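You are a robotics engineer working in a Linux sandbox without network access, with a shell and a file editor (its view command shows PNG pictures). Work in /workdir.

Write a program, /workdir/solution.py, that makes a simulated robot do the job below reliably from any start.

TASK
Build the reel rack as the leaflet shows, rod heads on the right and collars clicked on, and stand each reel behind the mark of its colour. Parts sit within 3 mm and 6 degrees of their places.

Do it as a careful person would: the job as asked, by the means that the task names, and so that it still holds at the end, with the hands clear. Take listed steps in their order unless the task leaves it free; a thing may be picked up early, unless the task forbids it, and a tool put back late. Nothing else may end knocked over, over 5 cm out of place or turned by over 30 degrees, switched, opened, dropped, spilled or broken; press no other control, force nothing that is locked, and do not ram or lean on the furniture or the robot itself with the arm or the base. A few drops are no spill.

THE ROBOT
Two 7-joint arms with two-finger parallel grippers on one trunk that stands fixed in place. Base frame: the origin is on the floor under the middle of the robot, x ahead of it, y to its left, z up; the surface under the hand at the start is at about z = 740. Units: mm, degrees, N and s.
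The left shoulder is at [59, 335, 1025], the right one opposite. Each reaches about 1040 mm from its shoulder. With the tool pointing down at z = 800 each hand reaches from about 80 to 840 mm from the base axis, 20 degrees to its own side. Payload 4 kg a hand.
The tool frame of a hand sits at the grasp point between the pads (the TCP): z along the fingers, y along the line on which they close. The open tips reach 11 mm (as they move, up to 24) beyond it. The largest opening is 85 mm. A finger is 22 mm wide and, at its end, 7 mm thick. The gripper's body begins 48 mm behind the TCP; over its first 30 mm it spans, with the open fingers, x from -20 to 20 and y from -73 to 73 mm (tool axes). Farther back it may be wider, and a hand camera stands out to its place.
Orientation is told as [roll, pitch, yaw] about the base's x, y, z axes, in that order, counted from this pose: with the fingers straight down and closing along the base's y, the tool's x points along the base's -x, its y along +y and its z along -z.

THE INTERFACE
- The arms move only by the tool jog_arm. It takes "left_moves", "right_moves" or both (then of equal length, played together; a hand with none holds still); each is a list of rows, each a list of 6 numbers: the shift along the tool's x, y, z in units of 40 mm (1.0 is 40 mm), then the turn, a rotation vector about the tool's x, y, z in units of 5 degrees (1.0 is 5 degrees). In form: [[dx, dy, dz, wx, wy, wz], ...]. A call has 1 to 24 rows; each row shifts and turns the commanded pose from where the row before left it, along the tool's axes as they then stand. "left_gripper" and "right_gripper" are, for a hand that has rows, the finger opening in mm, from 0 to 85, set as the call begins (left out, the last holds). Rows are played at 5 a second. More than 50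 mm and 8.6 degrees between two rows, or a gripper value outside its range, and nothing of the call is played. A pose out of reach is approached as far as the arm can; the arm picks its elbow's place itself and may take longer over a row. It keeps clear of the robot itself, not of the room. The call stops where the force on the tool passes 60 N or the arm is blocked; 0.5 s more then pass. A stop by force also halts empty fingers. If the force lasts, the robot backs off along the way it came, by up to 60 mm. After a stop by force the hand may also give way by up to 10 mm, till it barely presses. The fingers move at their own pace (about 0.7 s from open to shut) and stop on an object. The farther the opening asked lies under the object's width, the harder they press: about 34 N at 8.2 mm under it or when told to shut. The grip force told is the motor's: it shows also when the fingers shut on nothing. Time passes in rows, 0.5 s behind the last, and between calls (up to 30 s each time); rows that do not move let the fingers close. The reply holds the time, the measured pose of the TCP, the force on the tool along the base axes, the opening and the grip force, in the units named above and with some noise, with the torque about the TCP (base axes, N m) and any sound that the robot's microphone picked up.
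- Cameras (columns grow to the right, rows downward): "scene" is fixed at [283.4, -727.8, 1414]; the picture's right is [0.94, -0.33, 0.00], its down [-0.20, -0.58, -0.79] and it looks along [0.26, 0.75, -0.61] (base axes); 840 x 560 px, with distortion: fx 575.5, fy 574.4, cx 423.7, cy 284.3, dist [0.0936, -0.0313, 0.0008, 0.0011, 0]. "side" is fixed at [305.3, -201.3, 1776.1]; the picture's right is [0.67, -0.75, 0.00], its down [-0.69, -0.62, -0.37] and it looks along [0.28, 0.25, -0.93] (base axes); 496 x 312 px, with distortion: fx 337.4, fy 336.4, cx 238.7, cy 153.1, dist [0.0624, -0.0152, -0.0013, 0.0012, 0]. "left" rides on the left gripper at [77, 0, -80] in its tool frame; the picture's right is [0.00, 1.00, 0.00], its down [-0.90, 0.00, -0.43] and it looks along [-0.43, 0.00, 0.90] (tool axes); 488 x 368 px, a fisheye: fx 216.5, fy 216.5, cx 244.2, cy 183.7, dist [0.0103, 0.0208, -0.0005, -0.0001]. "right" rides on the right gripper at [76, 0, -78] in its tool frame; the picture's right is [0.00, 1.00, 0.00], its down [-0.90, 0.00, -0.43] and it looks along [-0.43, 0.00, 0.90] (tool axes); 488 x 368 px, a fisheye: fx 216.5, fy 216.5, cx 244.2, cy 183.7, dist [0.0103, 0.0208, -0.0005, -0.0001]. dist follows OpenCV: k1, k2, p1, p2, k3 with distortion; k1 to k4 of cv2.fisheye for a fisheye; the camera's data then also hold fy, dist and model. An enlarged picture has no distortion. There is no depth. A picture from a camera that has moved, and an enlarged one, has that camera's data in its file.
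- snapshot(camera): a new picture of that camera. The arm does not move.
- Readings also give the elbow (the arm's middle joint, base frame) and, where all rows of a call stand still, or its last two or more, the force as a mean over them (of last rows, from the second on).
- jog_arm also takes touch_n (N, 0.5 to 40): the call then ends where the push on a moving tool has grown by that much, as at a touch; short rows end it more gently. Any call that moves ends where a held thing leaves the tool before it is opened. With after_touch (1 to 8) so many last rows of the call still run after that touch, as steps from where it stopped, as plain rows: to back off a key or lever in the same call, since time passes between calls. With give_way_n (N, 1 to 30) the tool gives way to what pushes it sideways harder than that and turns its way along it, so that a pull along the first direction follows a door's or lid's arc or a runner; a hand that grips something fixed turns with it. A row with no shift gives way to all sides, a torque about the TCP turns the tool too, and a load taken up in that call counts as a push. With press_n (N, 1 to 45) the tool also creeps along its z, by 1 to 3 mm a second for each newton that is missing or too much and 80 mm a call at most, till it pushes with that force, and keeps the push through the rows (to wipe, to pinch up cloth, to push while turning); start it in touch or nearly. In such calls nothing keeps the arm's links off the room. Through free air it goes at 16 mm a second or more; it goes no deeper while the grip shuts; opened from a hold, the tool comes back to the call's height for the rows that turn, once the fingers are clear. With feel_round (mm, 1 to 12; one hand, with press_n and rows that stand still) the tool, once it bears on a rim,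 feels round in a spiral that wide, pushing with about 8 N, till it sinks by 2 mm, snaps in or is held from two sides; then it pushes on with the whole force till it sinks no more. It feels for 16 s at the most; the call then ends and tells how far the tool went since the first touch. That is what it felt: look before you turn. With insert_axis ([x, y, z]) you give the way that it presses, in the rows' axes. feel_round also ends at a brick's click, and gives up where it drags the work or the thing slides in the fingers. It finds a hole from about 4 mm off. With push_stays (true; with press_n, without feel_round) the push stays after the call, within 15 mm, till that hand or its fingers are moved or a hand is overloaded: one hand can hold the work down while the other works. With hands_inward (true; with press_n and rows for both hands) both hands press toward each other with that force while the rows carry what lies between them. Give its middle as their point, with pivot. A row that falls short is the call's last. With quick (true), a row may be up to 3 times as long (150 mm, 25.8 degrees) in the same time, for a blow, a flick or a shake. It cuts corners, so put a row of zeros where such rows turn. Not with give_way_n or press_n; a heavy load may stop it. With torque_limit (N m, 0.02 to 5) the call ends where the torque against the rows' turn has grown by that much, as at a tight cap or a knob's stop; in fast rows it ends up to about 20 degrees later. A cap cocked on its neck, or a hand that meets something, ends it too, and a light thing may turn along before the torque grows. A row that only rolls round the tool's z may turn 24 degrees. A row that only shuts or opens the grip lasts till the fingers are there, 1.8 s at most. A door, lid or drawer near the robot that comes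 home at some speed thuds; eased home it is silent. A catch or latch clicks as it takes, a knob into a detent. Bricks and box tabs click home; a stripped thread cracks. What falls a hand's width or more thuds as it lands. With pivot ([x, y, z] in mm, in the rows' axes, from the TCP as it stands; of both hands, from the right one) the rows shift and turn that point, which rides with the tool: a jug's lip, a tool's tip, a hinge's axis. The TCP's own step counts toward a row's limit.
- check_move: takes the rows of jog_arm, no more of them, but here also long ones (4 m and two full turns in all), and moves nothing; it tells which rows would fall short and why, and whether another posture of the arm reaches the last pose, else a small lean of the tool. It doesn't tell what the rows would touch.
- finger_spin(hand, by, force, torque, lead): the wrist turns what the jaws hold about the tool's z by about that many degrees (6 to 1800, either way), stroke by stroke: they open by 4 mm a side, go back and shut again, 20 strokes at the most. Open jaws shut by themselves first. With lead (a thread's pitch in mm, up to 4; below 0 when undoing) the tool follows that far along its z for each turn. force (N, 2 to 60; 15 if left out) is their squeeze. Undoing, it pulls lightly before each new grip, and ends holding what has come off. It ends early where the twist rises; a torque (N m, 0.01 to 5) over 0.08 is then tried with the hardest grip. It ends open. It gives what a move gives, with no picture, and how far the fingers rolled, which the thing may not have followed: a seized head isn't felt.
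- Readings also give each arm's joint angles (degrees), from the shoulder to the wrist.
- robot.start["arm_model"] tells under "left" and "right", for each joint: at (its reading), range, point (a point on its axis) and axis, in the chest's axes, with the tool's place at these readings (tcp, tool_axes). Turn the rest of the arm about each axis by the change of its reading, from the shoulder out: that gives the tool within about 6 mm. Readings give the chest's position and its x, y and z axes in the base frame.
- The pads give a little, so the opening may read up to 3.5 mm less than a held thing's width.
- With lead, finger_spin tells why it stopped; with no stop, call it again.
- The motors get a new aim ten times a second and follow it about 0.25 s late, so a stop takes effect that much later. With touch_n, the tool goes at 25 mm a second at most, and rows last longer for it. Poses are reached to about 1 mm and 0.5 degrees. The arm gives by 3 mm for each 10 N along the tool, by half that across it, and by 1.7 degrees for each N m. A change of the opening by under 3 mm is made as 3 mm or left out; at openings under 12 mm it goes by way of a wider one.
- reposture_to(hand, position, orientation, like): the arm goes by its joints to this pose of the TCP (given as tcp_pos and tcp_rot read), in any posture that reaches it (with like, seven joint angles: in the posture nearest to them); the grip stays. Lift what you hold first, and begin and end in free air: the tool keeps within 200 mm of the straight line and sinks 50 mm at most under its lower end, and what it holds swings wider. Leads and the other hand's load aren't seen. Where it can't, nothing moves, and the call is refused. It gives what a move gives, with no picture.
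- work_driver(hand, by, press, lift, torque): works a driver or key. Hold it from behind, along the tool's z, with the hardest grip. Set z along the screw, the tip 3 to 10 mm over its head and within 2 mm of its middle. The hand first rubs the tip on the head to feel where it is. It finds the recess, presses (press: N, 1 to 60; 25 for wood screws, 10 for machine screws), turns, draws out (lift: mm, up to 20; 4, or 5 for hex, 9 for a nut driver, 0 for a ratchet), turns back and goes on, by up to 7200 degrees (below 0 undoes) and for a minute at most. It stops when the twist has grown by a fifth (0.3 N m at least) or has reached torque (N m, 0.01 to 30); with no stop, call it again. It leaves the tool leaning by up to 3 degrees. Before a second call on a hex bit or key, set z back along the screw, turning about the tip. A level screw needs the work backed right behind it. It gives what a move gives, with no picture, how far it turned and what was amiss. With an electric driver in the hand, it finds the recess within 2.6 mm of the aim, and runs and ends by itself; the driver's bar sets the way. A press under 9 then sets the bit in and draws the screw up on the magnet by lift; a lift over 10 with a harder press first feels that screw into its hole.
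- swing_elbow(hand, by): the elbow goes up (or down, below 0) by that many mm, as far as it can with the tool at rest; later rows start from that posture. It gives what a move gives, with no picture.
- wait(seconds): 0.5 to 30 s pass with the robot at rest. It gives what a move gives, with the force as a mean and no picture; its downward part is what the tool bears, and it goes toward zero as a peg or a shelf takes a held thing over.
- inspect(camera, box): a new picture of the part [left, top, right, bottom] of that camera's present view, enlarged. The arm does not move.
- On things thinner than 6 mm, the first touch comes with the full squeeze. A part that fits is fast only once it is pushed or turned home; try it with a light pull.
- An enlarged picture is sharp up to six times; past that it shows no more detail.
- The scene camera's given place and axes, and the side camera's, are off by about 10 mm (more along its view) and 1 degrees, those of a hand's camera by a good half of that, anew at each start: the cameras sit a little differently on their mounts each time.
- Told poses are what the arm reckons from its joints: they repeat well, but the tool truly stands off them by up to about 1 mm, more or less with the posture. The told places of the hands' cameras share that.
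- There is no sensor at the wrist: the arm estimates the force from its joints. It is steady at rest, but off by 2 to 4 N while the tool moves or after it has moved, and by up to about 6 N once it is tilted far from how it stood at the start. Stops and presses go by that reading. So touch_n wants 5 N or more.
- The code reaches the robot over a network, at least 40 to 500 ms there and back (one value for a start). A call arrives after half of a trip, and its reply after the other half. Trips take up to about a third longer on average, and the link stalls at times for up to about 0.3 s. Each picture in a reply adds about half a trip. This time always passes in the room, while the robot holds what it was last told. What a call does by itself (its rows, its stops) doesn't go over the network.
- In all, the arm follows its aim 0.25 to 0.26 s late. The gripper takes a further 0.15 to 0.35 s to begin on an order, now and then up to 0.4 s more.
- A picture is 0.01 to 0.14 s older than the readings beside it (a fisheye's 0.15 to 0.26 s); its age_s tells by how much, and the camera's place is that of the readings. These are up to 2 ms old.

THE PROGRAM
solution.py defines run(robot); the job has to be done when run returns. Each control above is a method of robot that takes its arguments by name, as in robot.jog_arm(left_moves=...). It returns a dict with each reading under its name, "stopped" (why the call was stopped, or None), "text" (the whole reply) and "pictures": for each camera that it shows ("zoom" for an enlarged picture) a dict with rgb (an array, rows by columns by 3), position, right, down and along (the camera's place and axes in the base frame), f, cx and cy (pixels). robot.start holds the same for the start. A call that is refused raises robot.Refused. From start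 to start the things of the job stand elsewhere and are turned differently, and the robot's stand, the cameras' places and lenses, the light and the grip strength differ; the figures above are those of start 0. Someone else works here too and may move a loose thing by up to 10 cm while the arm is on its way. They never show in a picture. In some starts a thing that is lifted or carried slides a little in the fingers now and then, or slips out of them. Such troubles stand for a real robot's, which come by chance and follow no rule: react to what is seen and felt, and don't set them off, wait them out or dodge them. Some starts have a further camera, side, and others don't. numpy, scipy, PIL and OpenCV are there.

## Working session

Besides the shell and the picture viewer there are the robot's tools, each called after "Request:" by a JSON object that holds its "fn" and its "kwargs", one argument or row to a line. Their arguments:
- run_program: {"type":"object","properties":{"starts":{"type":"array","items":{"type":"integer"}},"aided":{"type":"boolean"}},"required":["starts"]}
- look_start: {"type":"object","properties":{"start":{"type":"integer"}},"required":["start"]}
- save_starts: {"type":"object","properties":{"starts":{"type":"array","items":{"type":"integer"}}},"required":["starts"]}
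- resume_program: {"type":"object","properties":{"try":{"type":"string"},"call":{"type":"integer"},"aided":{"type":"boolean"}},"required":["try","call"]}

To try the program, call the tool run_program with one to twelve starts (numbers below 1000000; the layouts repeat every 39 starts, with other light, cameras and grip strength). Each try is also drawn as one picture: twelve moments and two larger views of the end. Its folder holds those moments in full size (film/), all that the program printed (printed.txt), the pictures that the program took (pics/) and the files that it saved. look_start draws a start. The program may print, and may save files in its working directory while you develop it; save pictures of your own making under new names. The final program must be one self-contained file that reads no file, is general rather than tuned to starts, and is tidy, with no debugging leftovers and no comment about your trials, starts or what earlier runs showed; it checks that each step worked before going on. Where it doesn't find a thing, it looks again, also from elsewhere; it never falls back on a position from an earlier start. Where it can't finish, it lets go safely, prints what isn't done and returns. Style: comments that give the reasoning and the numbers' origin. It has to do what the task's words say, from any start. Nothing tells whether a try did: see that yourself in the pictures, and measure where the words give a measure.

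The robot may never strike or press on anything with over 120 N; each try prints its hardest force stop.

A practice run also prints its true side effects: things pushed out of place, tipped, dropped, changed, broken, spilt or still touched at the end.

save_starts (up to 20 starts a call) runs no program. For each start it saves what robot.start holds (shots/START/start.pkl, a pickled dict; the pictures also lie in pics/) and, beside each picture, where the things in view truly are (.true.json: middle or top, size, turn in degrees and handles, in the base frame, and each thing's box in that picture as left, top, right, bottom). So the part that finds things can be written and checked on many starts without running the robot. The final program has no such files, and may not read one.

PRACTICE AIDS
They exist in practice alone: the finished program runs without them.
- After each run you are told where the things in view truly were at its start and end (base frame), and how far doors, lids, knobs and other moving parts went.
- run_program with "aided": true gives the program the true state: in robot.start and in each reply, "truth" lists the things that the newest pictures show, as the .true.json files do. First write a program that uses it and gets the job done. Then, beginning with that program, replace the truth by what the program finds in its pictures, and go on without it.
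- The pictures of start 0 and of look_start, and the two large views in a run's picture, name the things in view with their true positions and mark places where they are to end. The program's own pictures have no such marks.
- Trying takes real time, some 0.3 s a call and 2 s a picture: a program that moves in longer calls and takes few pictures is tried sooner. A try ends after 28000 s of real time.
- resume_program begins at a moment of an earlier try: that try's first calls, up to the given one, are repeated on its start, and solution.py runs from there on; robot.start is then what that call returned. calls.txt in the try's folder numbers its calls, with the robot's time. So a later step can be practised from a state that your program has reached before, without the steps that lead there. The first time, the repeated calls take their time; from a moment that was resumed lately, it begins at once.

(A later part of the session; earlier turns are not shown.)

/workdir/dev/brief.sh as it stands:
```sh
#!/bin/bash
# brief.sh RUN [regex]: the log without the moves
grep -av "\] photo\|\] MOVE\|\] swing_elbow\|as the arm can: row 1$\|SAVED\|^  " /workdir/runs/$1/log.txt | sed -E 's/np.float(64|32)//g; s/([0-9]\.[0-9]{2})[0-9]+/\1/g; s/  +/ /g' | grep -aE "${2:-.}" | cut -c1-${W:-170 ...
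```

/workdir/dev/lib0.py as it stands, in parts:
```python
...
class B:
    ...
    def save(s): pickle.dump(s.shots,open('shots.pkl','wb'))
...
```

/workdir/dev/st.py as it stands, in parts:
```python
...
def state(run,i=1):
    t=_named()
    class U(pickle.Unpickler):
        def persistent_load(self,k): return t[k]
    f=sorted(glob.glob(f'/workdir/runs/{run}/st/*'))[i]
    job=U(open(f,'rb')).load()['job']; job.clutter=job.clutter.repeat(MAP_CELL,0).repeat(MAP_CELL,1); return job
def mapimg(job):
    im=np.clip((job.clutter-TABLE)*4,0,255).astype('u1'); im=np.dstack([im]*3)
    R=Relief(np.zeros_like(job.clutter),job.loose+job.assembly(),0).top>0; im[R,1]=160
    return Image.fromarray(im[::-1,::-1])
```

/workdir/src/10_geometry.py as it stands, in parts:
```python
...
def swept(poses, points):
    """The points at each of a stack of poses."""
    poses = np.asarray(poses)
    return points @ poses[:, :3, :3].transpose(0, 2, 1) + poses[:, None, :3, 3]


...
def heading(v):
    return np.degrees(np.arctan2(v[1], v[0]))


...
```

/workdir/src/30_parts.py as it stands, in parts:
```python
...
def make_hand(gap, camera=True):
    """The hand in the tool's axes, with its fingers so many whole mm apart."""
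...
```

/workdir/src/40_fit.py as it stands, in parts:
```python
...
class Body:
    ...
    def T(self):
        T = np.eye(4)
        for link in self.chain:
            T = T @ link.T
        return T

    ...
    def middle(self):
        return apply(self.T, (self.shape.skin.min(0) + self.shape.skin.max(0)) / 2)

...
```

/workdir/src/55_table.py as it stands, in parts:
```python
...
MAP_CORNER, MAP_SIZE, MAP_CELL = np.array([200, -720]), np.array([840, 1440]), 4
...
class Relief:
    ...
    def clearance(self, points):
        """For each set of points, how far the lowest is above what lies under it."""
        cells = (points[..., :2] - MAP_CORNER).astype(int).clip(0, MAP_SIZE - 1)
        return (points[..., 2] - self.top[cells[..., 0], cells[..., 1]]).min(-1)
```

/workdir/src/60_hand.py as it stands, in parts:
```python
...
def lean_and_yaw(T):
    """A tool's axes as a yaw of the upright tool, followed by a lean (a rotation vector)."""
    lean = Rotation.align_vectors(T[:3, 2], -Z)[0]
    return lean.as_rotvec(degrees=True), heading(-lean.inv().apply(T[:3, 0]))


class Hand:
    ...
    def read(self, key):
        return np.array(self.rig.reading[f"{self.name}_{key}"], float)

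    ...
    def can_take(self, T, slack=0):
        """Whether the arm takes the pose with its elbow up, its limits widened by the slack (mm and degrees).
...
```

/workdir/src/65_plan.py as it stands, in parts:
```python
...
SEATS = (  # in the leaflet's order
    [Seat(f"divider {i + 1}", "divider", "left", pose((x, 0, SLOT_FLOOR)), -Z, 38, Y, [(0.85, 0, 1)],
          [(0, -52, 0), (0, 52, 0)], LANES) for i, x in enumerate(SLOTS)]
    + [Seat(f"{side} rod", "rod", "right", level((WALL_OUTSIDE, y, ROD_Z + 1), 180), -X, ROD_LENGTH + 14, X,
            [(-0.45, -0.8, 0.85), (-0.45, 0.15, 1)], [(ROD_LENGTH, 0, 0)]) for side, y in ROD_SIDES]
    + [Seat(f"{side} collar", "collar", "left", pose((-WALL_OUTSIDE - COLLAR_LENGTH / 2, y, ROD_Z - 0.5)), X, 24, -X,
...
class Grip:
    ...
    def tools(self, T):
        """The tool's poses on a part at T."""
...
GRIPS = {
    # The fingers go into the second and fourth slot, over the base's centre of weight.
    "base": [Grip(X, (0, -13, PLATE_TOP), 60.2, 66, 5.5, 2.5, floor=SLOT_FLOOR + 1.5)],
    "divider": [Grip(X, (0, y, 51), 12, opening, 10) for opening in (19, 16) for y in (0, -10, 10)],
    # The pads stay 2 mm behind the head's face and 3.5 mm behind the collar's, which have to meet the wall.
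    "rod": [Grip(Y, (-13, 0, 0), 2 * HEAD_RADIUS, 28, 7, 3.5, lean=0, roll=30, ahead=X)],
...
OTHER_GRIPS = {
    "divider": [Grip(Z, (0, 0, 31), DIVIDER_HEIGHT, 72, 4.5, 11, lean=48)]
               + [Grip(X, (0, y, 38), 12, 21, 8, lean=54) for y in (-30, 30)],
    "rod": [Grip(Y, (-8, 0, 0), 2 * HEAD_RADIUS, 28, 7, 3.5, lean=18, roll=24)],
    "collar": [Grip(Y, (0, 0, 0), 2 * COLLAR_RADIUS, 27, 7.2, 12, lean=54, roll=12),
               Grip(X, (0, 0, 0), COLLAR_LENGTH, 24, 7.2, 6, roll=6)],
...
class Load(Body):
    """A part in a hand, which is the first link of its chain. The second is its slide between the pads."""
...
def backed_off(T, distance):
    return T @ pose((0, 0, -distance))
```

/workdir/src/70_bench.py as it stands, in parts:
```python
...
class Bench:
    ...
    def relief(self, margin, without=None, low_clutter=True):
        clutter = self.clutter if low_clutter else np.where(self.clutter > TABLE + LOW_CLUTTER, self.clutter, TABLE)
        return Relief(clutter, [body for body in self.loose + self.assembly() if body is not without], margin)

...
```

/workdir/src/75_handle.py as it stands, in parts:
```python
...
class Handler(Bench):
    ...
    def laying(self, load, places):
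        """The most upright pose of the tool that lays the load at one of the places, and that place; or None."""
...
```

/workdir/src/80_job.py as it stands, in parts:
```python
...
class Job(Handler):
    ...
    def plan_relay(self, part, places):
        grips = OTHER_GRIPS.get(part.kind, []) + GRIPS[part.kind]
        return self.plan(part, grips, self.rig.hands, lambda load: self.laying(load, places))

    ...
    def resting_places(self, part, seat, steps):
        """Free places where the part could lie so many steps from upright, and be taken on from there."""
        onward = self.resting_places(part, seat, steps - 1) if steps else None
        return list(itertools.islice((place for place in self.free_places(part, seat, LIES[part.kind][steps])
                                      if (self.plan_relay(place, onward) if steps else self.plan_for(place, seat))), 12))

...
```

```bash
cd /workdir; cat src/75_handle.py src/80_job.py
```

```text
# ----------------------------------------------------------------------------
# Picking parts up and laying them down
# ----------------------------------------------------------------------------

GUARD = 9.0  # N: a touch that ends a careful move; the reading drifts by up to 4 N


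class Handler(Bench):
    def __init__(self, robot):
        super().__init__(robot)
        self.in_work = None  # the part or the load that was handled last

    def plan(self, part, grips, hands, suits):
        """The best load that a hand can make of the part: in reach, upright, clear of all else, fit for its purpose.
        Once a part has been given up twice, the low clutter is taken for shadows and left to the fingers' touch."""
        reliefs = [self.relief(margin, without=part, low_clutter=self.missed(part) < 2) for margin in (0, 2, 5)]
        choices = [(angle_between(tool[:3, 2], -Z) + 2 * rank + 0.01 * hand.stretch(tool) + 0.02 * abs(hand.winding(tool) - 180),
                    hand, grip, tool) for rank, grip in enumerate(grips) for tool in grip.tools(part.T) for hand in hands
                   if hand.can_take(tool) and hand.can_take(backed_off(tool, 40))]
        best, least = None, np.inf
        for cost, hand, grip, tool in sorted(choices, key=lambda choice: choice[0]):
            if cost >= least:
                break
            points = swept([backed_off(tool, back) for back in (0, 15, 40)], make_hand(grip.opening).skin)
            tight = sum(relief.clearance(points).min() < 0 for relief in reliefs)
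            load = Load(hand, part, grip, tool)
            if tight < 3 and cost + 8 * tight ** 2 < least and suits(load):
                best, least = load, cost + 8 * tight ** 2
        return best

    def find_again(self, part, view):
        """Updates the part from a close picture. A collar is told, and its ends apart, by its seam."""
        view.screens = [body for body in view.screens if body is not part]
        anchor = apply(part.chain[0].T, part.lie.anchor)
        others = [other for other in self.loose if other is not part]
        found = [seen for seen in find([part.lie], [view], anchor[:2] + [[-24], [24]], 3, [part], close=True)
                 if seen.merit > CLOSE_MERIT[part.kind] and not any(overlap(seen, other, -3.0) for other in others)]
        places = [seen.chain[0].T for seen in found[:1]]
        if places and part.kind == "collar" and part.lie.steps == 0:  # a seam is a tenth darker, and grain a hundredth
            LOG('seam', np.round([seam_depth(view, places[0] @ level((0, 0, 0), yaw) @ part.lie.T) for yaw in (0, 180)], 3))
            places = [T for T in (places[0], places[0] @ level((0, 0, 0), 180)) if seam_depth(view, T @ part.lie.T) > 0.035]
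        elif places and part.kind == "collar" and found[0].merit < 0.9:  # on its end, only its outline tells it from a pulley
            places = []
        if len(places) != 1:
            self.misses[part.kind].append(part.middle)
            raise Setback(f"the {part.kind} is not where it seemed to be")
        part.rest_at(places[0])
        LOG('find_again', part.kind, 'merit %.2f' % found[0].merit, part.middle, 'yaw %.1f' % heading(part.T[:3, 0]), 'true', TRUE(part.kind, part.middle))
        DRAW([view], [part])

    def pinch(self, load):
        """Feels the last stretch to the grasp, and closes the fingers."""
        hand = load.hand
        if hand.move(load.grasp, step=SLOW, rest=1, touch_n=GUARD):
            raise Setback(f"the fingers met something on the way to the {load.kind}")
        hand.set_grip(0)
        if not -4 < hand.gap - load.grip.width < 2:  # the pads give a little
            raise Setback(f"the fingers closed to {hand.gap:.1f} mm on the {load.kind}")

    def pick(self, part, plan):
        """Looks at the part from above its grasp and again from just before it, then takes it.
        Tells whether the plan gave a grasp on the part as it turned out to lie."""
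        self.in_work, load = part, plan()
        for _ in range(2):  # once more from the new side, if the look has changed the grasp
            if load is None:
                break
            hand, before = load.hand, load
            hover = hand.within_reach(backed_off(load.grasp, HOVER), part.middle)
            lack = HEADROOM - self.relief(8).clearance(apply(hover, make_hand(85).skin))
            self.travel(hand, shifted(hover, Z * max(lack, 0)), 85)
            self.find_again(part, self.look(hand, part.points, 25))
            load = plan()
            if load and load.hand is hand and apart(before.grasp, load.grasp)[1] < 20:
                break
        if load is None:
            return False
        hand, tool, grip = load.hand, load.grasp, load.grip
        LOG('grasp', hand.name, twist(inv(tool_down(tool[:3, 3], lean_and_yaw(tool)[1])) @ tool)[3:], 'width', grip.width)
        depth = finger_tip(grip.width) - apply(load.in_hand, part.shape.skin)[:, 2].min()
        hand.set_grip(grip.opening)
        self.travel(hand, backed_off(tool, min(depth + 14, 70)), grip.opening)
        if part.kind != "rod" and agreement(self.look(hand, part.points), part, 2.0) < 0.35:
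            raise Setback(f"the {part.kind} has moved")
        self.pinch(load)
        self.in_work = self.load = load
        self.loose = [other for other in self.loose if other is not part]
        return True

    def release(self):
        """Opens no wider than the part's neighbours allow, and draws back to where the camera sees it."""
        load, hand = self.load, self.load.hand
        self.in_work, self.load = Part(load.part.lie, load.T @ inv(load.part.lie.T)), None
        hand.set_grip(min(load.grip.opening, hand.gap + (4 if load.kind in COLOURS else 8)))
        hand.resync()
        hand.move(backed_off(hand.aim, 30), step=2 * SLOW)
        hand.move(hand.within_reach(backed_off(hand.aim, HOVER - 30), self.in_work.middle), rest=1)

    def laying(self, load, places):
        """The most upright pose of the tool that lays the load at one of the places, and that place; or None."""
        choices = [(angle_between(tool[:3, 2], -Z) + 0.05 * abs(load.hand.winding(tool) - 180) + 0.2 * rank, tool, place)
                   for rank, place in enumerate(places) for tool in load.tools_for(place.T)
                   if load.hand.can_take(tool) and load.hand.can_take(backed_off(tool, 40))]
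        relief = choices and self.relief(5, without=load.part)
        for _, tool, place in sorted(choices, key=lambda choice: choice[0]):
            if relief.clearance(apply(tool, make_hand(load.grip.opening).skin)) > 0:
                return tool, place
        return None

    def set_down(self, tool, place):
        """Lowers the load onto the table by touch. A hand that is relieved of the base's 7 N feels that, too."""
        hand, part = self.load.hand, self.load.part
        self.carry(shifted(tool, Z * (HEADROOM + self.load.sag)))
        hand.move(shifted(tool, -0.5 * Z), step=3.0, rest=1, touch_n=GUARD + 6 * (part is self.rack))
        self.release()
        if part is self.rack:
            part.rest_at(place.T)
        else:
            self.loose.append(place)

    def study(self, kind, site):
        """The parts of a kind that lie near the site in any way, as two close pictures show them."""
        reach = 60 + np.ptp(SHAPES[kind].skin, axis=0).max() / 2
        points = [*site[:2], TABLE + 20] + box([-reach, reach], [-reach, reach], [0])
        hand = self.rig.left if site[1] > -100 else self.rig.right
        views = [self.watch(hand, points, eye) for eye in ((-0.1, 0.5 * hand.side, 1), (-0.45, -0.35 * hand.side, 1))]
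        found = find_fallen(kind, views, site[:2] + [[-reach], [reach]])
        LOG('study', kind, site, [(p.lie.steps, p.middle.round(), round(float(p.merit), 2)) for p in found], 'true', TRUE(kind, site))
        DRAW(views, found[:1])
        # A rod may stick in the rack's holes.
        others = [other for other in self.loose if other.kind != kind] + self.assembly() * (kind != "rod")
        found = [part for part in found if part.merit > CLOSE_MERIT[kind] + 0.1 and part.points[:, 2].min() > TABLE - 4
                 and not any(overlap(part, other, -9 if other is self.rack else -5) for other in others)]
        return [part for part in found if part.merit > 0.7 * found[0].merit]  # a ghost fits only one of the pictures


# ----------------------------------------------------------------------------
# Building the rack
# ----------------------------------------------------------------------------

TRIES = 7  # for each step


class Job(Handler):
    def __init__(self, robot):
        super().__init__(robot)
        self.placed = self.checked = False
        self.retreat = None  # where a hand that is pushing a part home would draw back to
        self.suspects = []   # kinds and places of the parts that have to be looked for closely

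    # ---- the base

    def rack_places(self, without=None):
        """Places before the robot, marks toward it, with room for the hands to bring rods and collars, best first.
        Farther to the right than y = -180, the left hand doesn't reach the last bay."""
        parts = [part for part in self.loose if part is not without]
        now, later = Relief(self.clutter, parts, 14), Relief(self.clutter, [part for part in parts if part.kind != "divider"], 6)
        footprint = grid(np.arange(-93, 94, 6), np.arange(-91, 59, 6), [1]).reshape(-1, 3)
        lanes = grid(np.arange(-160, 345, 6), np.arange(-60, 61, 6), [12]).reshape(-1, 3)
        spots = grid(np.arange(350, 560, 10), np.arange(-180, 60, 10), [TABLE]).reshape(-1, 3)
        for spot in spots[np.argsort(np.hypot(2 * (spots[:, 0] - 420), spots[:, 1] + 100))]:
            T = level(spot, -90)
            if now.clearance(apply(T, footprint)) > 0 and later.clearance(apply(T, lanes)) > 0:
                yield Part(self.rack.lie, T)

    def clear_room(self):
        """Lays aside a part that is in the way of every place for the rack."""
        for part in self.loose:
            room = next(self.rack_places(without=part), None)
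            if room and self.lay_aside(part, room, room):
                return
        raise Setback("there is no room to build the rack")

    def bring_base(self):
        places = list(itertools.islice(self.rack_places(), 1))
        if not places:
            return self.clear_room()
        if not self.load and not self.pick(self.rack, lambda: self.plan(
                self.rack, GRIPS["base"], self.rig.hands, lambda load: self.laying(load, places))):
            raise Setback("a neighbour of the base had to be laid aside" if self.unblock(self.rack, places[0])
                          else "there is no good grasp on the base")
        hand, laying = self.load.hand, self.laying(self.load, places)
        if laying is None:
            raise Setback("the base's place is out of reach")
        self.set_down(*laying)
        hand.set_grip(85)
        self.find_again(self.rack, self.look(hand, self.rack.points, 25))
        if apart(self.rack.T, places[0].T)[1] > 5:
            raise Setback("the base has turned in the fingers")
        self.placed = True

    def draw_rack_from(self, part):
        """Slides the rack away from a part that has fallen next to it, by its most central divider or else by its
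        slots. Tells whether it did."""
        here = self.rack.T[:3, 3]
        shifts = [place.T[:3, 3] - here for place in self.rack_places(without=part) if apart(place.T, self.rack.T)[0] < 50]
        if not shifts or not any(overlap(part, body, 40.0) for body in self.assembly()):
            return False
        shift = max(shifts, key=lambda shift: shift @ (here - part.middle))
        handle = min((body for body in self.fitted.values() if body.kind == "divider"),
                     key=lambda divider: abs(divider.seat.T[0, 3]), default=self.rack)
        load = self.plan(handle, GRIPS[handle.kind], self.rig.hands, lambda load: load.hand.can_take(shifted(load.grasp, shift)))
        if load is None:
            return False
        hand, opening = load.hand, load.grip.opening
        self.travel(hand, backed_off(load.grasp, 40), opening)
        self.pinch(load)
        hand.move(shifted(load.grasp, shift), step=3.0, rest=1)
        hand.set_grip(opening)
        self.rack.rest_at(shifted(self.rack.T, shift))
        return True

    # ---- fetching a part for its seat

    def seat_tool(self, load, seat, back=0.0):
        """The tool's pose that has the load so far before its seat."""
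        tools = load.tools_for(self.rack.T @ seat.T)
        tool = max(tools, key=lambda T: T[:3, 0] @ self.rack.T[:3, :3] @ seat.camera)
        return shifted(tool, -back * self.rack.T[:3, :3] @ seat.way)

    def suits(self, load, seat):
        """Whether the hand can put its load into the seat, and keeps off the rack with it."""
        hand, tool = load.hand, self.seat_tool(load, seat)
        return (hand.name == seat.hand and load.grip in GRIPS[seat.kind] and angle_between(tool[:3, 2], -Z) < 36
                and hand.can_take(tool) and hand.can_take(self.seat_tool(load, seat, seat.standoff))
                and not any(overlap(hand.body(tool, load.grip.width), body, 0.7) for body in self.assembly()))

    def plan_for(self, part, seat):
        return self.plan(part, GRIPS[part.kind], [getattr(self.rig, seat.hand)], lambda load: self.suits(load, seat))

    def plan_relay(self, part, places):
        grips = OTHER_GRIPS.get(part.kind, []) + GRIPS[part.kind]
        return self.plan(part, grips, self.rig.hands, lambda load: self.laying(load, places))

    def relay(self, part, places):
        """Lays the part at one of the places and gives it as it lies there; None if there is no grasp for that."""
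        if not self.pick(part, lambda: self.plan_relay(part, places)):
            return None
        tool, place = self.laying(self.load, places)
        self.set_down(tool, place)
        return place

    def lay_aside(self, part, blocked, rack):
        """Lays a part whose turn hasn't come away from what it blocks, and out of the hands' way at the rack's place.
        Tells whether it could."""
        def suitable(place):
            x, y, _ = apply(inv(rack.T), place.points).T
            return (((x < -250) | (y > 110)).all() and np.linalg.norm(place.points - blocked.middle, axis=1).min() > 160
                    and (not self.placed or self.plan_for(place, seat)))

        seat = next(seat for seat in SEATS if seat.kind == part.kind)
        places = filter(suitable, self.free_places(part, seat, LIES[part.kind][0]))
        return self.relay(part, list(itertools.islice(places, 24))) is not None

    def unblock(self, part, rack):
        """Lays aside the nearest neighbour that may keep the hands from the part. Tells whether there was one."""
        def distance(other):
            return np.linalg.norm((other.points - part.middle)[:, :2], axis=1).min()

        near = [other for other in self.loose if other is not part and other.kind != "collar" and distance(other) < 110]
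< truncated lines 262-312 >
...- putting a part into its seat

    def approach(self, seat):
        """Brings the load before its seat. Dividers and reels come from behind, in their own plane:
        if one slips there, it doesn't fall across the others."""
        load, hand = self.load, self.load.hand
        goal, relief = self.seat_tool(load, seat, seat.standoff), self.relief(8)
        for length in seat.lanes:
            lane = length * self.rack.T[:3, 1]
            behind = shifted(goal, lane)
            if hand.can_take(behind, 6) and relief.clearance(apply(behind @ load.in_hand, load.shape.skin)) > HEADROOM:
                break
        else:
            return self.carry(goal)
        self.carry(behind)
        self.align([self.look(hand, apply(self.rack.T, PLATE), 0)])
        goal = self.seat_tool(load, seat, seat.standoff)
        self.make_room(hand, [goal])
        hand.move(shifted(goal, lane), goal, step=CARRY, rest=1)

    def measure(self, seat):
        """Finds the rack, and how the load lies in the fingers, in the same pictures of both hands."""
        load, hand, plate = self.load, self.load.hand, apply(self.rack.T, PLATE)
        self.rack.rest_at(self.rack.T)
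        rack_before, load_before = self.rack.T, load.T
        views = [] if load.kind == "rod" else [self.look(hand, load.points) if load.kind == "collar" else self.look(hand, plate, 0)]
        reach = 90 if load.kind in COLOURS + ("guide",) else 70
        points = plate if load.kind == "collar" else apply(load.T, seat.leads).mean(0) + box([-reach, reach], [-reach, reach], [0])
        for eye in seat.eyes:
            views.append(self.watch(self.rig.other(hand), points, self.rack.T[:3, :3] @ eye))
            views[-1].chain[0].sigma = ARM_ERROR * (1 if load.kind == "collar" else 2)
        rack_seen = fit([(view, self.rack) for view in views], (9, 6, 4, 2.5, 1.5, 1, 0.6))
        if load.kind == "rod":
            for view in views:
                view.screens = view.hands + self.loose
            T, gleam = locate_shaft(views, load.T)
            load.seen_at(T)
            load_seen = [2 * gleam]  # a gleam stands out by 0.4 or more
        else:
            showing = views[:1] if load.kind == "collar" else views  # from the other hand, the fingers hide a collar
            load.search(showing)
            load_seen = fit([(view, load) for view in showing] + [(view, self.rack) for view in views],
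                            (1.5, 1, 0.6))[:len(showing)]
        LOG('measure', seat.name, np.round(rack_seen, 2), np.round(load_seen, 2), 'slide', twist(inv(load.chain[1].first) @ load.chain[1].T), 'rack', twist(inv(rack_before) @ self.rack.T))
        DRAW(views, [self.rack, load])
        if max(rack_seen) < 0.65 or max(load_seen) < 0.5 or min(load_seen) < 0.25:  # a black edge may be lost in shadow
            self.rack.rest_at(rack_before)
            load.seen_at(load_before)
            raise Setback("the rack is not where it was" if max(rack_seen) < 0.65 else f"the {seat.name} is not held as it was")

    def line_up(self, seat):
        """Holds the load just before its seat, and corrects till the pictures ask for little more."""
        load, hand = self.load, self.load.hand
        if apart(hand.T, self.seat_tool(load, seat, seat.standoff))[0] > 15:
            self.approach(seat)
        for _ in range(3):
            self.measure(seat)
            if not self.suits(load, seat):
                raise Setback(f"the {seat.name} can't go in as it is held")
            goal = self.seat_tool(load, seat, seat.standoff)
            shift, angle = apart(hand.T, goal)
            hand.settle(goal, apply(load.in_hand, seat.leads))
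            if shift < 5 and angle < 2.5:
                return
        raise Setback(f"the {seat.name} doesn't come to rest before its seat")

    def brace(self, seat):
        """Sets the free hand's fingers behind what the push would drive away: the left wall or the rod's head."""
        hand, out = self.rig.other(self.load.hand), self.rack.T[:3, :3] @ seat.way
        x, y, gap = (-WALL_OUTSIDE - 11.5, 0, 22) if seat.kind == "rod" else (WALL_OUTSIDE + HEAD_LENGTH + 11.5, seat.T[1, 3], 0)
        tool = tool_down(apply(self.rack.T, (x, y, ROD_Z - 7 + finger_tip(gap))), heading(-out))
        self.travel(hand, shifted(tool, 22 * out), gap)
        hand.move(tool, step=3.0, rest=1, touch_n=GUARD)

    def push_home(self, seat):
        load, hand = self.load, self.load.hand
        tool, way = self.seat_tool(load, seat), self.rack.T[:3, :3] @ seat.way
        sideways = seat.way[2] == 0
        home = shifted(hand.aim, way * ((tool[:3, 3] - hand.aim[:3, 3]) @ way))

        def short():
            return (home[:3, 3] - hand.T[:3, 3]) @ way

        self.retreat = shifted(home, -seat.standoff * way)
        if sideways:
            self.brace(seat)
        hand.move(shifted(home, (3.5 if sideways else 1.5) * way), step=4.0, rest=1, touch_n=6 if load.kind in COLOURS else GUARD + 3)
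        LOG('short %.1f' % short(), 'side', twist(inv(tool) @ hand.T))
        if load.kind not in ROUND and 4 < short() < 12:  # it stands on the slot's rim or on the pegs
            hand.move(rest=2, press_n=12, feel_round=3, insert_axis=(way @ hand.aim[:3, :3]).tolist(), pressing=True)
            hand.resync()
            LOG('felt round, short %.1f' % short(), 'side', twist(inv(tool) @ hand.T))
        if short() > (8 if load.kind in COLOURS + ("collar",) else 4):  # a reel may have slid down in the fingers
            raise Setback(f"the {seat.name} did not go in")
        if load.kind == "collar":
            self.click_on(way)
        elif load.kind not in ROUND:
            hand.move(shifted(hand.aim, 8 * way), hand.aim, step=1.5, pressing=True)  # about 20 N
        LOG('pushed %.1f' % short())
        self.fitted[seat.name], self.retreat = Fitted(seat, self.rack), None
        self.release()
        self.in_work = None
        if sideways:
            other = self.rig.other(hand)
            other.move(shifted(other.T, 15 * way), step=SLOW)

    def click_on(self, way):
        """Squeezes the collar and the rod together between both hands. It snaps at about 26 N, and the arms give
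        by 6 mm for each 10 N."""
        left, right = self.rig.hands
        slack = {left: left.aim, right: right.aim}
        for depth in range(11, 28, 4):
            self.rig.move_both([shifted(slack[left], depth * way)], [shifted(slack[right], -depth * way)], 2.0, rest=2, pressing=True)
            snapped = "snap" in str(self.rig.reading.get("heard"))
            LOG('squeeze', depth, left.read("force"), right.read("force"), snapped)
            if snapped or abs(left.read("force") @ way) > 40:
                break
        self.rig.move_both([slack[left]], [slack[right]], SLOW, rest=1, pressing=True)
        if not snapped:
            raise Setback("the collar did not click")

    def sits(self, seat, views):
        """Whether aligned pictures show the seat's part in it; None if they show too little of that place."""
        body = Body(SHAPES[seat.kind], Link(self.rack.T), Link(seat.T, [6 if seat.kind == "rod" else 2] + [2] * 5))
        for view in views:
            view.screens = view.hands + [self.rack] + [other for other in self.fitted.values() if other.seat is not seat]
        views = [view for view in views if len(visible_edges(view, body)[0]) > 12]
        if not views:
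            return None
        agreements = fit([(view, body) for view in views])
        LOG('sits', seat.name, np.round(agreements, 2), twist(inv(seat.T) @ body.chain[1].T), 'true', TRUE(seat.kind, body.middle))
        DRAW(views, [self.rack, body])
        return bool(max(agreements) > 0.5 and seat.holds(body.chain[1].T))

    def fill(self, seat):
        if self.load and not self.suits(self.load, seat):
            self.put_aside(seat)
        if self.load is None:
            self.fetch(seat)
        load, hand = self.load, self.load.hand
        depth, *off = apply(inv(self.rack.T @ seat.T), load.T[:3, 3])
        if seat.way[2] == 0 and -depth < seat.standoff - 11 and np.hypot(*off) < 12:
            hand.move(self.seat_tool(load, seat, -depth), step=2.0, rest=1, pressing=True)  # it is already part way in
        else:
            self.line_up(seat)
        self.push_home(seat)
        hand.set_grip(85)
        points = self.fitted[seat.name].points
        views = [self.look(hand, np.vstack([points, self.rack.points]), 0)]
        if seat.way[2]:
            views.append(self.look(self.rig.other(hand), points, 25))
        self.align(views)
        if seat.kind != "collar" and not self.sits(seat, views):  # for a collar, the click is the proof
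            raise Setback(f"the {seat.name} does not sit right")

    def check_rack(self):
        """Looks at the rack from both sides, and gives the seats whose parts have left them."""
        points = np.vstack([body.points for body in self.assembly()])
        views = [self.watch(hand, points, self.rack.T[:3, :3] @ (-0.6 * hand.side, -0.3, 1), (350, 400, 450))
                 for hand in self.rig.hands]
        self.align(views)
        locked = ["collar"] + ["divider" for body in self.fitted.values() if body.kind == "rod"]  # these can't come out
        return [body.seat for body in self.fitted.values() if body.kind not in locked and self.sits(body.seat, views) is False]

    def finish(self):
        if self.check_rack():
            raise Setback("a part has left its seat")
        self.checked = True

    # ---- getting over setbacks

    def withdraw(self):
        """Gets both hands out from between things. A part that is still held stays in the fingers."""
        if self.load and not self.load.hand.pinching:
            self.load = None
        if self.in_work and not self.load and self.in_work.kind != "base":
            self.suspects.append((self.in_work.kind, self.in_work.middle))
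            self.in_work = None
        for hand in self.rig.hands:
            hand.resync()
            hand.raise_elbow()
        for hand in self.rig.hands:
            if self.load and self.load.hand is hand:
                if self.retreat is not None:
                    hand.move(self.retreat, step=SLOW, rest=1)
            elif hand.T[2, 3] < TABLE + 150:
                if hand.pinching:
                    hand.set_grip(hand.gap + 8)
                hand.move(hand.within_reach(backed_off(hand.aim, 40), hand.aim[:3, 3]), step=2 * SLOW)
        self.retreat = None

    def recover(self, seat, count):
        """After the first setback with a part in hand, only the rack is looked for; after the second, the part is
        laid down. Without a load, the whole table is looked at afresh."""
        self.withdraw()
        if self.load and seat:
            other = self.rig.other(self.load.hand)
            self.park(other)
            self.follow_rack([self.watch(other, self.rack.points, (0, 0.6 * other.side, 1), (400, 450, 500), 110)])
            if count % 2 == 0:
                self.put_aside(seat)
                self.withdraw()
        if self.load or not self.rack:
            return
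        views = self.wide_views(thorough=count > 1)
        table = self.survey(views)
        if self.fitted:
            for gone in self.check_rack():
                self.suspects.append((gone.kind, self.fitted.pop(gone.name).middle))
        for kind, site in self.suspects[-3:]:
            self.account_for(kind, site)
        self.suspects = [(kind, site) for kind, site in self.suspects[-3:] if self.missing(kind)]
        self.clutter = table.clutter(self.assembly() + self.loose, self.tote)

    def missing(self, kind):
        return sum(part.kind == kind for part in self.loose) < self.still_loose(kind)

    def account_for(self, kind, site):
        """Looks closely for a part that was last seen at the site. It may have fallen into its seat."""
        nearest = min((part.middle for part in self.loose if part.kind == kind), default=site,
                      key=lambda middle: np.linalg.norm((middle - site)[:2]))
        if not self.missing(kind) and np.linalg.norm((nearest - site)[:2]) < 150:
            site = nearest
        found = self.study(kind, site)
        self.loose = [other for other in self.loose if other.kind != kind or not any(overlap(part, other, 8.0) for part in found)]
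        for part in found:
            seats = [seat for seat in SEATS if seat.kind == kind != "collar" and seat.name not in self.fitted
                     and seat.holds(inv(self.rack.T) @ part.T)]
            if seats:
                self.fitted[seats[0].name] = Fitted(seats[0], self.rack)
            else:
                self.loose.append(part)

    def next_step(self):
        """The name, the seat and the method of what is to be done next, or None."""
        if self.rack is None:
            return "finding the parts", None, self.calibrate
        if not self.placed:
            return "placing the base", None, self.bring_base
        for seat in SEATS:
            if seat.name not in self.fitted:
                return seat.name, seat, lambda: self.fill(seat)
        return None if self.checked else ("the last check", None, self.finish)

    def build(self):
        setbacks, shaken = collections.Counter(), False
        while step := self.next_step():
            name, seat, method = step
            try:
                if shaken:
                    self.recover(seat, setbacks[name])
                else:
                    SAVE(self, name)
                    method()
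                    self.in_work = None
                shaken = False
            except (Setback, ValueError) as setback:  # a fit fails with the latter if a picture shows too little
                print(f"{name}: {setback}")
                LOG('SETBACK', name, setback)
                setbacks[name] += 1
                shaken = True
                self.disturbed.add(seat.kind if seat else "base")
                if setbacks[name] == TRIES:
                    return

    def leave(self):
        """Lowers whatever is still held till it touches, lets go, and takes both hands away."""
        self.withdraw()
        if self.load:
            hand = self.load.hand
            hand.move(shifted(hand.aim, Z * (TABLE - self.load.points[:, 2].min())), step=3.0, touch_n=GUARD)
            self.release()
        for hand in self.rig.hands:
            self.park(hand)


def run(robot):
    job = Job(robot)
    for name, stage in (("building", job.build), ("taking the hands away", job.leave)):
        try:
            stage()
        except Exception as error:  # whatever went wrong, the hands still have to let go
            print(f"{name} broke off: {error!r}")
    undone = [seat.name for seat in SEATS if seat.name not in job.fitted] + ["the last check"] * (not job.checked)
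    print("Not done: " + ", ".join(undone) if undone else "The rack is built and the reels stand in it.")
```

```bash
cd /workdir; sed -n 118,185p src/80_job.py; W=200 dev/brief.sh 037_start118 'SETBACK|survey|study|grasp|carry|draw' | cut -c1-330 | tail -30
```

```text
        places = filter(suitable, self.free_places(part, seat, LIES[part.kind][0]))
        return self.relay(part, list(itertools.islice(places, 24))) is not None

    def unblock(self, part, rack):
        """Lays aside the nearest neighbour that may keep the hands from the part. Tells whether there was one."""
        def distance(other):
            return np.linalg.norm((other.points - part.middle)[:, :2], axis=1).min()

        near = [other for other in self.loose if other is not part and other.kind != "collar" and distance(other) < 110]
        return any(self.lay_aside(other, part, rack) for other in sorted(near, key=distance))

    def free_places(self, part, seat, lie):
        """Where the part could lie so with room for the fingers round it, the handiest for the seat's hand first."""
        relief = self.relief(45, without=part)
        spots = grid(np.arange(340, 640, 40), np.arange(-380, 380, 40), [TABLE]).reshape(-1, 3)
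        handy = (500, 110) if seat.hand == "left" else (540, -330)
        yaws = heading((self.rack.T @ seat.T)[:3, 0]) + np.array([0, 45, -45, 90, -90, 135, -135, 180])
        places = (Part(lie, level(spot, yaw)) for spot in sorted(spots, key=lambda spot: np.linalg.norm(spot[:2] - handy)) for yaw in yaws)
        return (place for place in places if relief.clearance(place.points + Z) > 0)

    def resting_places(self, part, seat, steps):
        """Free places where the part could lie so many steps from upright, and be taken on from there."""
        onward = self.resting_places(part, seat, steps - 1) if steps else None
        return list(itertools.islice((place for place in self.free_places(part, seat, LIES[part.kind][steps])
                                      if (self.plan_relay(place, onward) if steps else self.plan_for(place, seat))), 12))

    def fetch(self, seat):
        """Takes the nearest part for the seat. One that can't be taken as the seat needs is first laid on a free
        spot, and turned over on the way if it has fallen."""
        def distance(part):
            return np.hypot(*((part.middle - self.rack.middle)[:2] * [0.5, 1])) + 150 * self.missed(part)

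        parts, stuck = sorted((part for part in self.loose if part.kind == seat.kind), key=distance), []
        if not parts:
            raise Setback(f"no {seat.kind} is in sight")
        for part in parts[:self.still_loose(seat.kind)]:
            for _ in range(5):
                if self.pick(part, lambda: self.plan_for(part, seat)):
                    return
                laid = self.relay(part, self.resting_places(part, seat, max(part.lie.steps - 1, 0)))
                if laid is None:
                    break
                part = laid
            stuck.append(part)
        if any(self.draw_rack_from(part) or self.unblock(part, self.rack) for part in stuck):
            raise Setback(f"room had to be made round the {seat.name}")
        self.misses[seat.kind] += [part.middle for part in stuck]
        raise Setback(f"there is no good grasp on the {seat.name}")

    def put_aside(self, seat):
        """Lays the load on a free spot: upright if the hand can, else just as it is held."""
        load = self.load
        as_held = Lie(load.kind, load.T[:3, :3], max(load.points[:, 2].min() - load.hand.body().points[:, 2].min() + 3, 0))
        laying = (self.laying(load, self.resting_places(load.part, seat, 0))
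                  or self.laying(load, list(itertools.islice(self.free_places(load.part, seat, as_held), 200))))
        if laying is None:
            raise Setback(f"there is no free spot for the {seat.kind}")
        self.set_down(*laying)

    # ---- putting a part into its seat

    def approach(self, seat):
        """Brings the load before its seat. Dividers and reels come from behind, in their own plane:
        if one slips there, it doesn't fall across the others."""
        load, hand = self.load, self.load.hand
        goal, relief = self.seat_tool(load, seat, seat.standoff), self.relief(8)
        for length in seat.lanes:
            lane = length * self.rack.T[:3, 1]
[46 103s] carry divider via [540. 19.36] length 79 fall [32. 32.]
[65 132s] SETBACK divider 1 the divider 1 does not sit right
[74 149s] survey [('green', 0, 718.0, 66.0, 793.0, 0.97), ('red', 0, 730.0, 115.0, 793.0, 0.87), ('blue', 0, 753.0, 213.0, 793.0, 0.92), ('yellow', 0, 741.0, 164.0, 793.0, 0.95), ('divider', 0, 495.0,
[82 196s] grasp left [0. 0. 0.] width 12
[87 203s] carry divider via [544.8 23.78] length 173 fall [32. 32. 32. 32.]
[108 234s] grasp left [ 0. 0. -0.] width 12
[114 243s] carry divider via [544.17 22.18] length 243 fall [32. 32. 32. 32. 32. 32.]
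[134 272s] grasp left [0. 0. 0.] width 12
[140 281s] carry divider via [562.14 22.81] length 319 fall [32. 32. 32. 32. 32. 32. 32.]
[161 311s] grasp left [0. 0. 0.] width 12
[167 320s] carry divider via [540. 7.58] length 415 fall [32. 32. 32. 32. 32. 32. 32. 32. 32.]
[169 328s] SETBACK divider 5 stopped in row 8 (left hand): the held thing left the tool; the commanded pose is now the measured one
[178 344s] survey [('green', 0, 719.0, 66.0, 793.0, 0.96), ('red', 0, 730.0, 115.0, 793.0, 0.86), ('blue', 0, 753.0, 213.0, 793.0, 0.92), ('yellow', 0, 741.0, 164.0, 793.0, 0.95), ('divider', 2, 547.0
[190 398s] study divider [ 547.27 -133.38 745.95] [(2, array([ 547., -134., 746.]), 1.0)] true None
[195 442s] SETBACK divider 5 room had to be made round the divider 5
[209 460s] survey [('green', 0, 718.0, 65.0, 793.0, 0.85), ('red', 0, 730.0, 114.0, 793.0, 0.84), ('blue', 0, 753.0, 213.0, 793.0, 0.93), ('yellow', 0, 741.0, 164.0, 793.0, 0.94), ('divider', 2, 547.0
[222 517s] study divider [ 547.41 -133.64 745.83] [(2, array([ 547., -134., 746.]), 1.0)] true None
[222 517s] SETBACK divider 5 there is no good grasp on the divider 5
[235 559s] survey [('green', 0, 719.0, 65.0, 793.0, 0.88), ('red', 0, 730.0, 114.0, 794.0, 0.83), ('blue', 0, 753.0, 213.0, 793.0, 0.93), ('yellow', 0, 741.0, 164.0, 793.0, 0.95), ('divider', 2, 548.0
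[248 617s] study divider [ 547.7 -133.57 745.82] [(2, array([ 547., -133., 746.]), 1.0)] true None
[248 617s] SETBACK divider 5 there is no good grasp on the divider 5
[261 660s] survey [('green', 0, 718.0, 65.0, 793.0, 0.89), ('red', 0, 730.0, 114.0, 794.0, 0.85), ('blue', 0, 753.0, 213.0, 793.0, 0.92), ('yellow', 0, 741.0, 164.0, 794.0, 0.94), ('divider', 2, 547.0
[275 720s] study divider [ 547.46 -133.61 745.88] [(2, array([ 547., -133., 746.]), 1.0)] true None
[275 720s] SETBACK divider 5 there is no good grasp on the divider 5
[288 762s] survey [('green', 0, 719.0, 65.0, 793.0, 0.87), ('red', 0, 730.0, 114.0, 794.0, 0.84), ('blue', 0, 753.0, 213.0, 793.0, 0.92), ('yellow', 0, 741.0, 164.0, 794.0, 0.95), ('divider', 2, 548.0
[302 822s] study divider [ 547.7 -133.53 745.85] [(2, array([ 547., -134., 746.]), 1.0)] true None
[302 822s] SETBACK divider 5 there is no good grasp on the divider 5
[315 861s] survey [('green', 0, 719.0, 65.0, 793.0, 0.88), ('red', 0, 730.0, 114.0, 794.0, 0.83), ('blue', 0, 753.0, 213.0, 793.0, 0.92), ('yellow', 0, 741.0, 164.0, 794.0, 0.95), ('divider', 2, 547.0
[328 919s] study divider [ 547.4 -133.73 745.9 ] [(2, array([ 547., -133., 746.]), 1.0)] true None
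[328 919s] SETBACK divider 5 there is no good grasp on the divider 5
```

```bash
cd /workdir; cat src/30_parts.py; cat > dev/t63.py <<'EOF'
exec(open('st.py').read())
import time
job=state(sys.argv[1],int(sys.argv[2]))
seat=next(s for s in SEATS if s.name not in job.fitted)
part=[p for p in job.loose if p.kind==seat.kind][0]
print(part.middle,heading(part.T[:3,0]),part.lie.steps,seat.name, part.T.round(2), job.rack.middle)
for steps in (0,1):
    t=time.time(); pl=job.resting_places(part,seat,steps); print(steps,len(pl),time.time()-t,[(p.middle.round().tolist(),round(heading(p.chain[0].T[:3,0]))) for p in pl])
t=time.time(); print(job.plan_relay(part,pl),time.time()-t)
reliefs=[job.relief(m,without=part) for m in (0,2,5)]
for rank,grip in enumerate(OTHER_GRIPS.get(seat.kind,[])+GRIPS[seat.kind]):
    rows=[]; n=0
    for tool in grip.tools(part.T):
        n+=1
        for hand in job.rig.hands:
            ok=hand.can_take(tool) and hand.can_take(backed_off(tool,40))
            if not ok: continue
            points=swept([backed_off(tool,b) for b in (0,15,40)],make_hand(grip.opening).skin)
            c=[r.clearance(points).min() for r in reliefs]
            P=points.reshape(-1,3); cells=(P[:,:2]-MAP_CORNER).astype(int).clip(0,MAP_SIZE-1); d=P[:,2]-reliefs[0].top[cells[:,0],cells[:,1]]
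            rows.append((round(c[0],1),hand.name,np.round(lean_and_yaw(tool)),P[d.argmin()].round(),bool(job.laying(Load(hand,part,grip,tool),pl))))
    print(rank,n,len(rows)); [print('  ',r) for r in rows if r[4] or r[0]>0]
mapimg(job).resize((1080,630)).save('/workdir/tmp/map.png')
EOF
cd dev; python3 t63.py 037_start118 8
```

```text
# ----------------------------------------------------------------------------
# The kit and the hand. Sizes were measured by fitting these shapes to close pictures.
# ----------------------------------------------------------------------------

TABLE = 740.0  # the table top's height, from the task's description

# The rack's axes: x to the right and y to the back, seen with the marks in front; the origin lies
# on the table under the middle slot.
PLATE_TOP, SLOT_FLOOR, WALL_TOP, WALL_OUTSIDE = 18.0, 10.0, 46.0, 93.0
PITCH = 36.7                                   # from slot to slot, and from mark to mark
SLOTS = PITCH * np.arange(-2, 3)
BAYS = PITCH * np.arange(-1.5, 2)
MARK_Y, PEG_Y, PEG_TOP = -82.7, -66.0, 28.3
HOLE_Y, HOLE_Z, HOLE_RADIUS = 34.0, 35.0, 4.4
DIVIDER_HEIGHT = 62.0
ROD_RADIUS, ROD_LENGTH, HEAD_RADIUS, HEAD_LENGTH, ROD_REST_Z = 4.0, 199.0, 8.9, 17.8, 18.0
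ROD_Z = 33.5                                   # a rod lies at the bottom of its holes
COLLAR_LENGTH, COLLAR_RADIUS, COLLAR_FLAT = 16.6, 10.0, 8.65
COLLAR_SEAM = -3.45                            # a fine line round the collar, nearer to its closed end
GUIDE_HEIGHT, TOOTH = 19.8, 17.0
REEL_RADIUS, REEL_WIDTH, TOTE_FLOOR = 51.0, 20.0, 2.0
COLOURS = ("green", "red", "blue", "yellow")


def make_base():
    shape = Shape(4.0)
    shape.solid(box([-93, 93], [-91, 58], [3, PLATE_TOP]))
    shape.patch(rectangle(0, -16.5, PLATE_TOP, 93, 74.5), Z, "light")
    for x in SLOTS:
        shape.patch(rectangle(x, 0, PLATE_TOP, 6.6, 52.65), Z, "dark")
    for x, colour in zip(BAYS, COLOURS):
        shape.patch(rectangle(x, MARK_Y, PLATE_TOP, 13.9, 6.35), Z, colour)
    for side in (-1, 1):
        shape.solid(box([side * 83.1, side * WALL_OUTSIDE], [-50, 50], [PLATE_TOP, WALL_TOP]))
        for x, out in ((side * 83.1, -side * X), (side * WALL_OUTSIDE, side * X)):
            shape.edge((x, -46, WALL_TOP), (x, 46, WALL_TOP), out, Z, Z, "light")
            for y in (-HOLE_Y, HOLE_Y):
                shape.patch(ring(x, HOLE_RADIUS, y, HOLE_Z, 12), out, "dark")
    return shape


def make_divider():
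    """x across its thickness, y along it, z up from the middle of its foot; its edges are bevelled."""
    shape = Shape(3.0)
    shape.solid([(face * (6 - 0.7 * (1 - inset)), end * (y - 0.6 * inset), z + rise * inset)
                 for face in (-1, 1) for end in (-1, 1) for inset in (0, 1)
                 for y, z, rise in ((52, 0, 0.6), (52, 39.5, -0.3), (26.3, DIVIDER_HEIGHT, -0.6))], "dark")
    return shape


def make_rod():
    """x from under the head to the tip. The shaft mirrors the table at its rim and has hardly an outline;
    what shows is its gleam, the image of the ceiling, half a radius above its axis."""
    shape = Shape(2.0)
    shape.solid([ring(-HEAD_LENGTH, HEAD_RADIUS), ring(0, HEAD_RADIUS)], "orange")
    shape.spacing = 4.0
    shape.solid([ring(x, r, n=12) for x, r in ((-1, ROD_RADIUS), (ROD_LENGTH - 6.4, ROD_RADIUS), (ROD_LENGTH, 1.5))])
    shape.solid([ring(x, 1.2, z=ROD_RADIUS / 2, n=12) for x in (4, ROD_LENGTH - 6)], "gleam")
    return shape


def make_collar():
    """x along its axis toward the open end; two of its six corners point along y."""
    shape = Shape(1.5)
    shape.solid([ring(side * COLLAR_LENGTH / 2, COLLAR_RADIUS, n=6) for side in (-1, 1)], "orange")
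    return shape


def make_guide():
    """x along it, z up from the middle of its foot; it has a tooth before each divider."""
    shape = Shape(3.0)
    shape.solid(box([-81.3, 81.3], [-6.8, 6.8], [0, 11.8]), "grey")
    for x in SLOTS:  # a tooth's root lies within the bar, so that it adds no edges
        shape.solid(rectangle(x, 0, GUIDE_HEIGHT, TOOTH / 2, 6.8) + rectangle(x, 0, 9, 7.7, 6.5), "grey")
    return shape


def make_reel(colour):
    """x along its axis: two coloured flanges with the black tape between them."""
    shape = Shape(4.0)
    for side in (-1, 1):
        shape.solid([ring(side * x, REEL_RADIUS, n=48) for x in (REEL_WIDTH / 2 - 1.5, REEL_WIDTH / 2)], colour)
    shape.solid([ring(side * 8, 47.0) for side in (-1, 1)])
    return shape


SHAPES = {"base": make_base(), "divider": make_divider(), "rod": make_rod(), "collar": make_collar(),
          "guide": make_guide(), **{colour: make_reel(colour) for colour in COLOURS}}


def finger_tip(gap):
    """How far the tips reach beyond the TCP: each finger swings on a 57.5 mm link, 11 mm at full opening."""
    return np.sqrt(57.5 ** 2 - (gap / 2 - 5.6) ** 2) - 33.3


@functools.cache
def make_hand(gap, camera=True):
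    """The hand in the tool's axes, with its fingers so many whole mm apart."""
    shape, tip, pad = Shape(), finger_tip(gap), gap / 2
    for side in (-1, 1):
        shape.solid(box([-11, 11], side * np.array([pad, pad + 7]), [tip - 38, tip]))
        shape.solid(box([-7.5, 7.5], side * np.array([pad + 7, pad + 13.5]), [tip - 42, tip - 7]))
        shape.solid(np.r_[box([-14, 14], side * np.array([pad, pad + 14]), [tip - 38]),  # knuckle
                          box([-14, 14], [side * (pad + 32)], [tip - 47]),
                          box([-20, 20], side * np.array([5, 73]), [-85, -72])])
    shape.solid(box([-20, 20], [-22, 22], [-75, -48]))     # palm
    shape.solid(box([-62, 42], [-44, 44], [-300, -68]))    # body and wrist
    if camera:
        shape.solid(box([42, 110], [-25, 25], [-220, -62]))
    return shape
[ 546.89 -133.54  745.99] -162.2763542372225 2 divider 5 [[  -0.     -1.     -0.01  547.09]
 [  -0.     -0.01    1.   -164.54]
 [  -1.      0.     -0.    745.99]
 [   0.      0.      0.      1.  ]] [369.93 -82.31 764.71]
0 12 0.8734631538391113 [([500.0, 100.0, 771.0], -89), ([500.0, 100.0, 771.0], -44), ([500.0, 100.0, 771.0], -134), ([500.0, 100.0, 771.0], 1), ([500.0, 100.0, 771.0], -179), ([500.0, 100.0, 771.0], 46), ([500.0, 100.0, 771.0], 136), ([500.0, 100.0, 771.0], 91), ([500.0, 140.0, 771.0], -89), ([500.0, 140.0, 771.0], -44), ([500.0, 140.0, 771.0], -134), ([500.0, 140.0, 771.0], 1)]
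1 12 19.693206787109375 [([469.0, 100.0, 792.0], -89), ([478.0, 122.0, 792.0], -134), ([500.0, 69.0, 792.0], 1), ([500.0, 131.0, 792.0], -179), ([522.0, 78.0, 792.0], 46), ([522.0, 122.0, 792.0], 136), ([469.0, 140.0, 792.0], -89), ([478.0, 118.0, 792.0], -44), ([478.0, 162.0, 792.0], -134), ([500.0, 109.0, 792.0], 1), ([500.0, 171.0, 792.0], -179), ([522.0, 118.0, 792.0], 46)]
None 0.11766338348388672Traceback (most recent call last):
  File "/workdir/dev/t63.py", line 21, in <module>
    rows.append((round(c[0],1),hand.name,np.round(lean_and_yaw(tool)),P[d.argmin()].round(),bool(job.laying(Load(hand,part,grip,tool),pl))))
                                         ~~~~~~~~^^^^^^^^^^^^^^^^^^^^
    return _wrapfunc(a, 'round', decimals=decimals, out=out)
    return _wrapit(obj, method, *args, **kwds)
    conv = _array_converter(obj)
ValueError: setting an array element with a sequence. The requested array has an inhomogeneous shape after 1 dimensions. The detected shape was (2,) + inhomogeneous part.
```

```bash
cd /workdir/dev; sed -i 's/np.round(lean_and_yaw(tool))/(round(angle_between(tool[:3,2],-Z)),round(heading(tool[:3,2])),round(heading(tool[:3,0])))/' t63.py; python3 t63.py 037_start118 8 | cut -c1-200 | tail -n +8
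```

```text
0 34 31
   (np.float64(-90.7), 'left', (48, 0, -180), array([ 410., -115.,  722.]), True)
   (np.float64(-77.4), 'left', (42, 0, -180), array([ 409., -115.,  735.]), True)
   (np.float64(-64.1), 'left', (36, 0, -180), array([ 409., -115.,  748.]), True)
   (np.float64(4.3), 'left', (0, -90, -180), array([558., -90., 744.]), False)
   (np.float64(4.2), 'left', (6, -180, -180), array([557., -90., 744.]), False)
   (np.float64(3.8), 'right', (30, -180, 0), array([558., -90., 744.]), False)
   (np.float64(3.9), 'right', (24, -180, 0), array([558., -90., 744.]), False)
   (np.float64(4.0), 'right', (18, -180, 0), array([558., -90., 744.]), False)
   (np.float64(4.1), 'right', (12, -180, 0), array([557., -90., 744.]), False)
   (np.float64(4.2), 'left', (6, -180, 0), array([557., -90., 744.]), False)
   (np.float64(4.2), 'right', (6, -180, 0), array([557., -90., 744.]), False)
   (np.float64(4.3), 'left', (0, -90, 0), array([536., -91., 744.]), False)
   (np.float64(4.3), 'right', (0, -90, 0), array([536., -91., 744.]), False)
   (np.float64(4.2), 'left', (6, 0, 0), array([536., -91., 744.]), False)
   (np.float64(4.2), 'right', (6, 0, 0), array([536., -91., 744.]), False)
   (np.float64(4.1), 'left', (12, 0, 0), array([536., -91., 744.]), False)
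   (np.float64(4.1), 'right', (12, 0, 0), array([536., -91., 744.]), False)
   (np.float64(4.0), 'left', (18, 0, 0), array([536., -91., 744.]), False)
   (np.float64(4.0), 'right', (18, 0, 0), array([536., -91., 744.]), False)
   (np.float64(3.9), 'left', (24, 0, 0), array([535., -91., 744.]), False)
   (np.float64(3.9), 'right', (24, 0, 0), array([535., -91., 744.]), False)
   (np.float64(3.8), 'left', (30, 0, 0), array([535., -91., 744.]), False)
   (np.float64(3.8), 'right', (30, 0, 0), array([535., -91., 744.]), False)
   (np.float64(-18.9), 'left', (36, 0, 0), array([ 436., -114.,  793.]), True)
   (np.float64(-29.7), 'left', (42, 0, 0), array([ 430., -114.,  783.]), True)
   (np.float64(-51.0), 'left', (48, 0, 0), array([ 437., -114.,  761.]), True)
1 0 0
2 0 0
3 0 0
4 0 0
5 0 0
6 0 0
7 0 0
8 0 0
```

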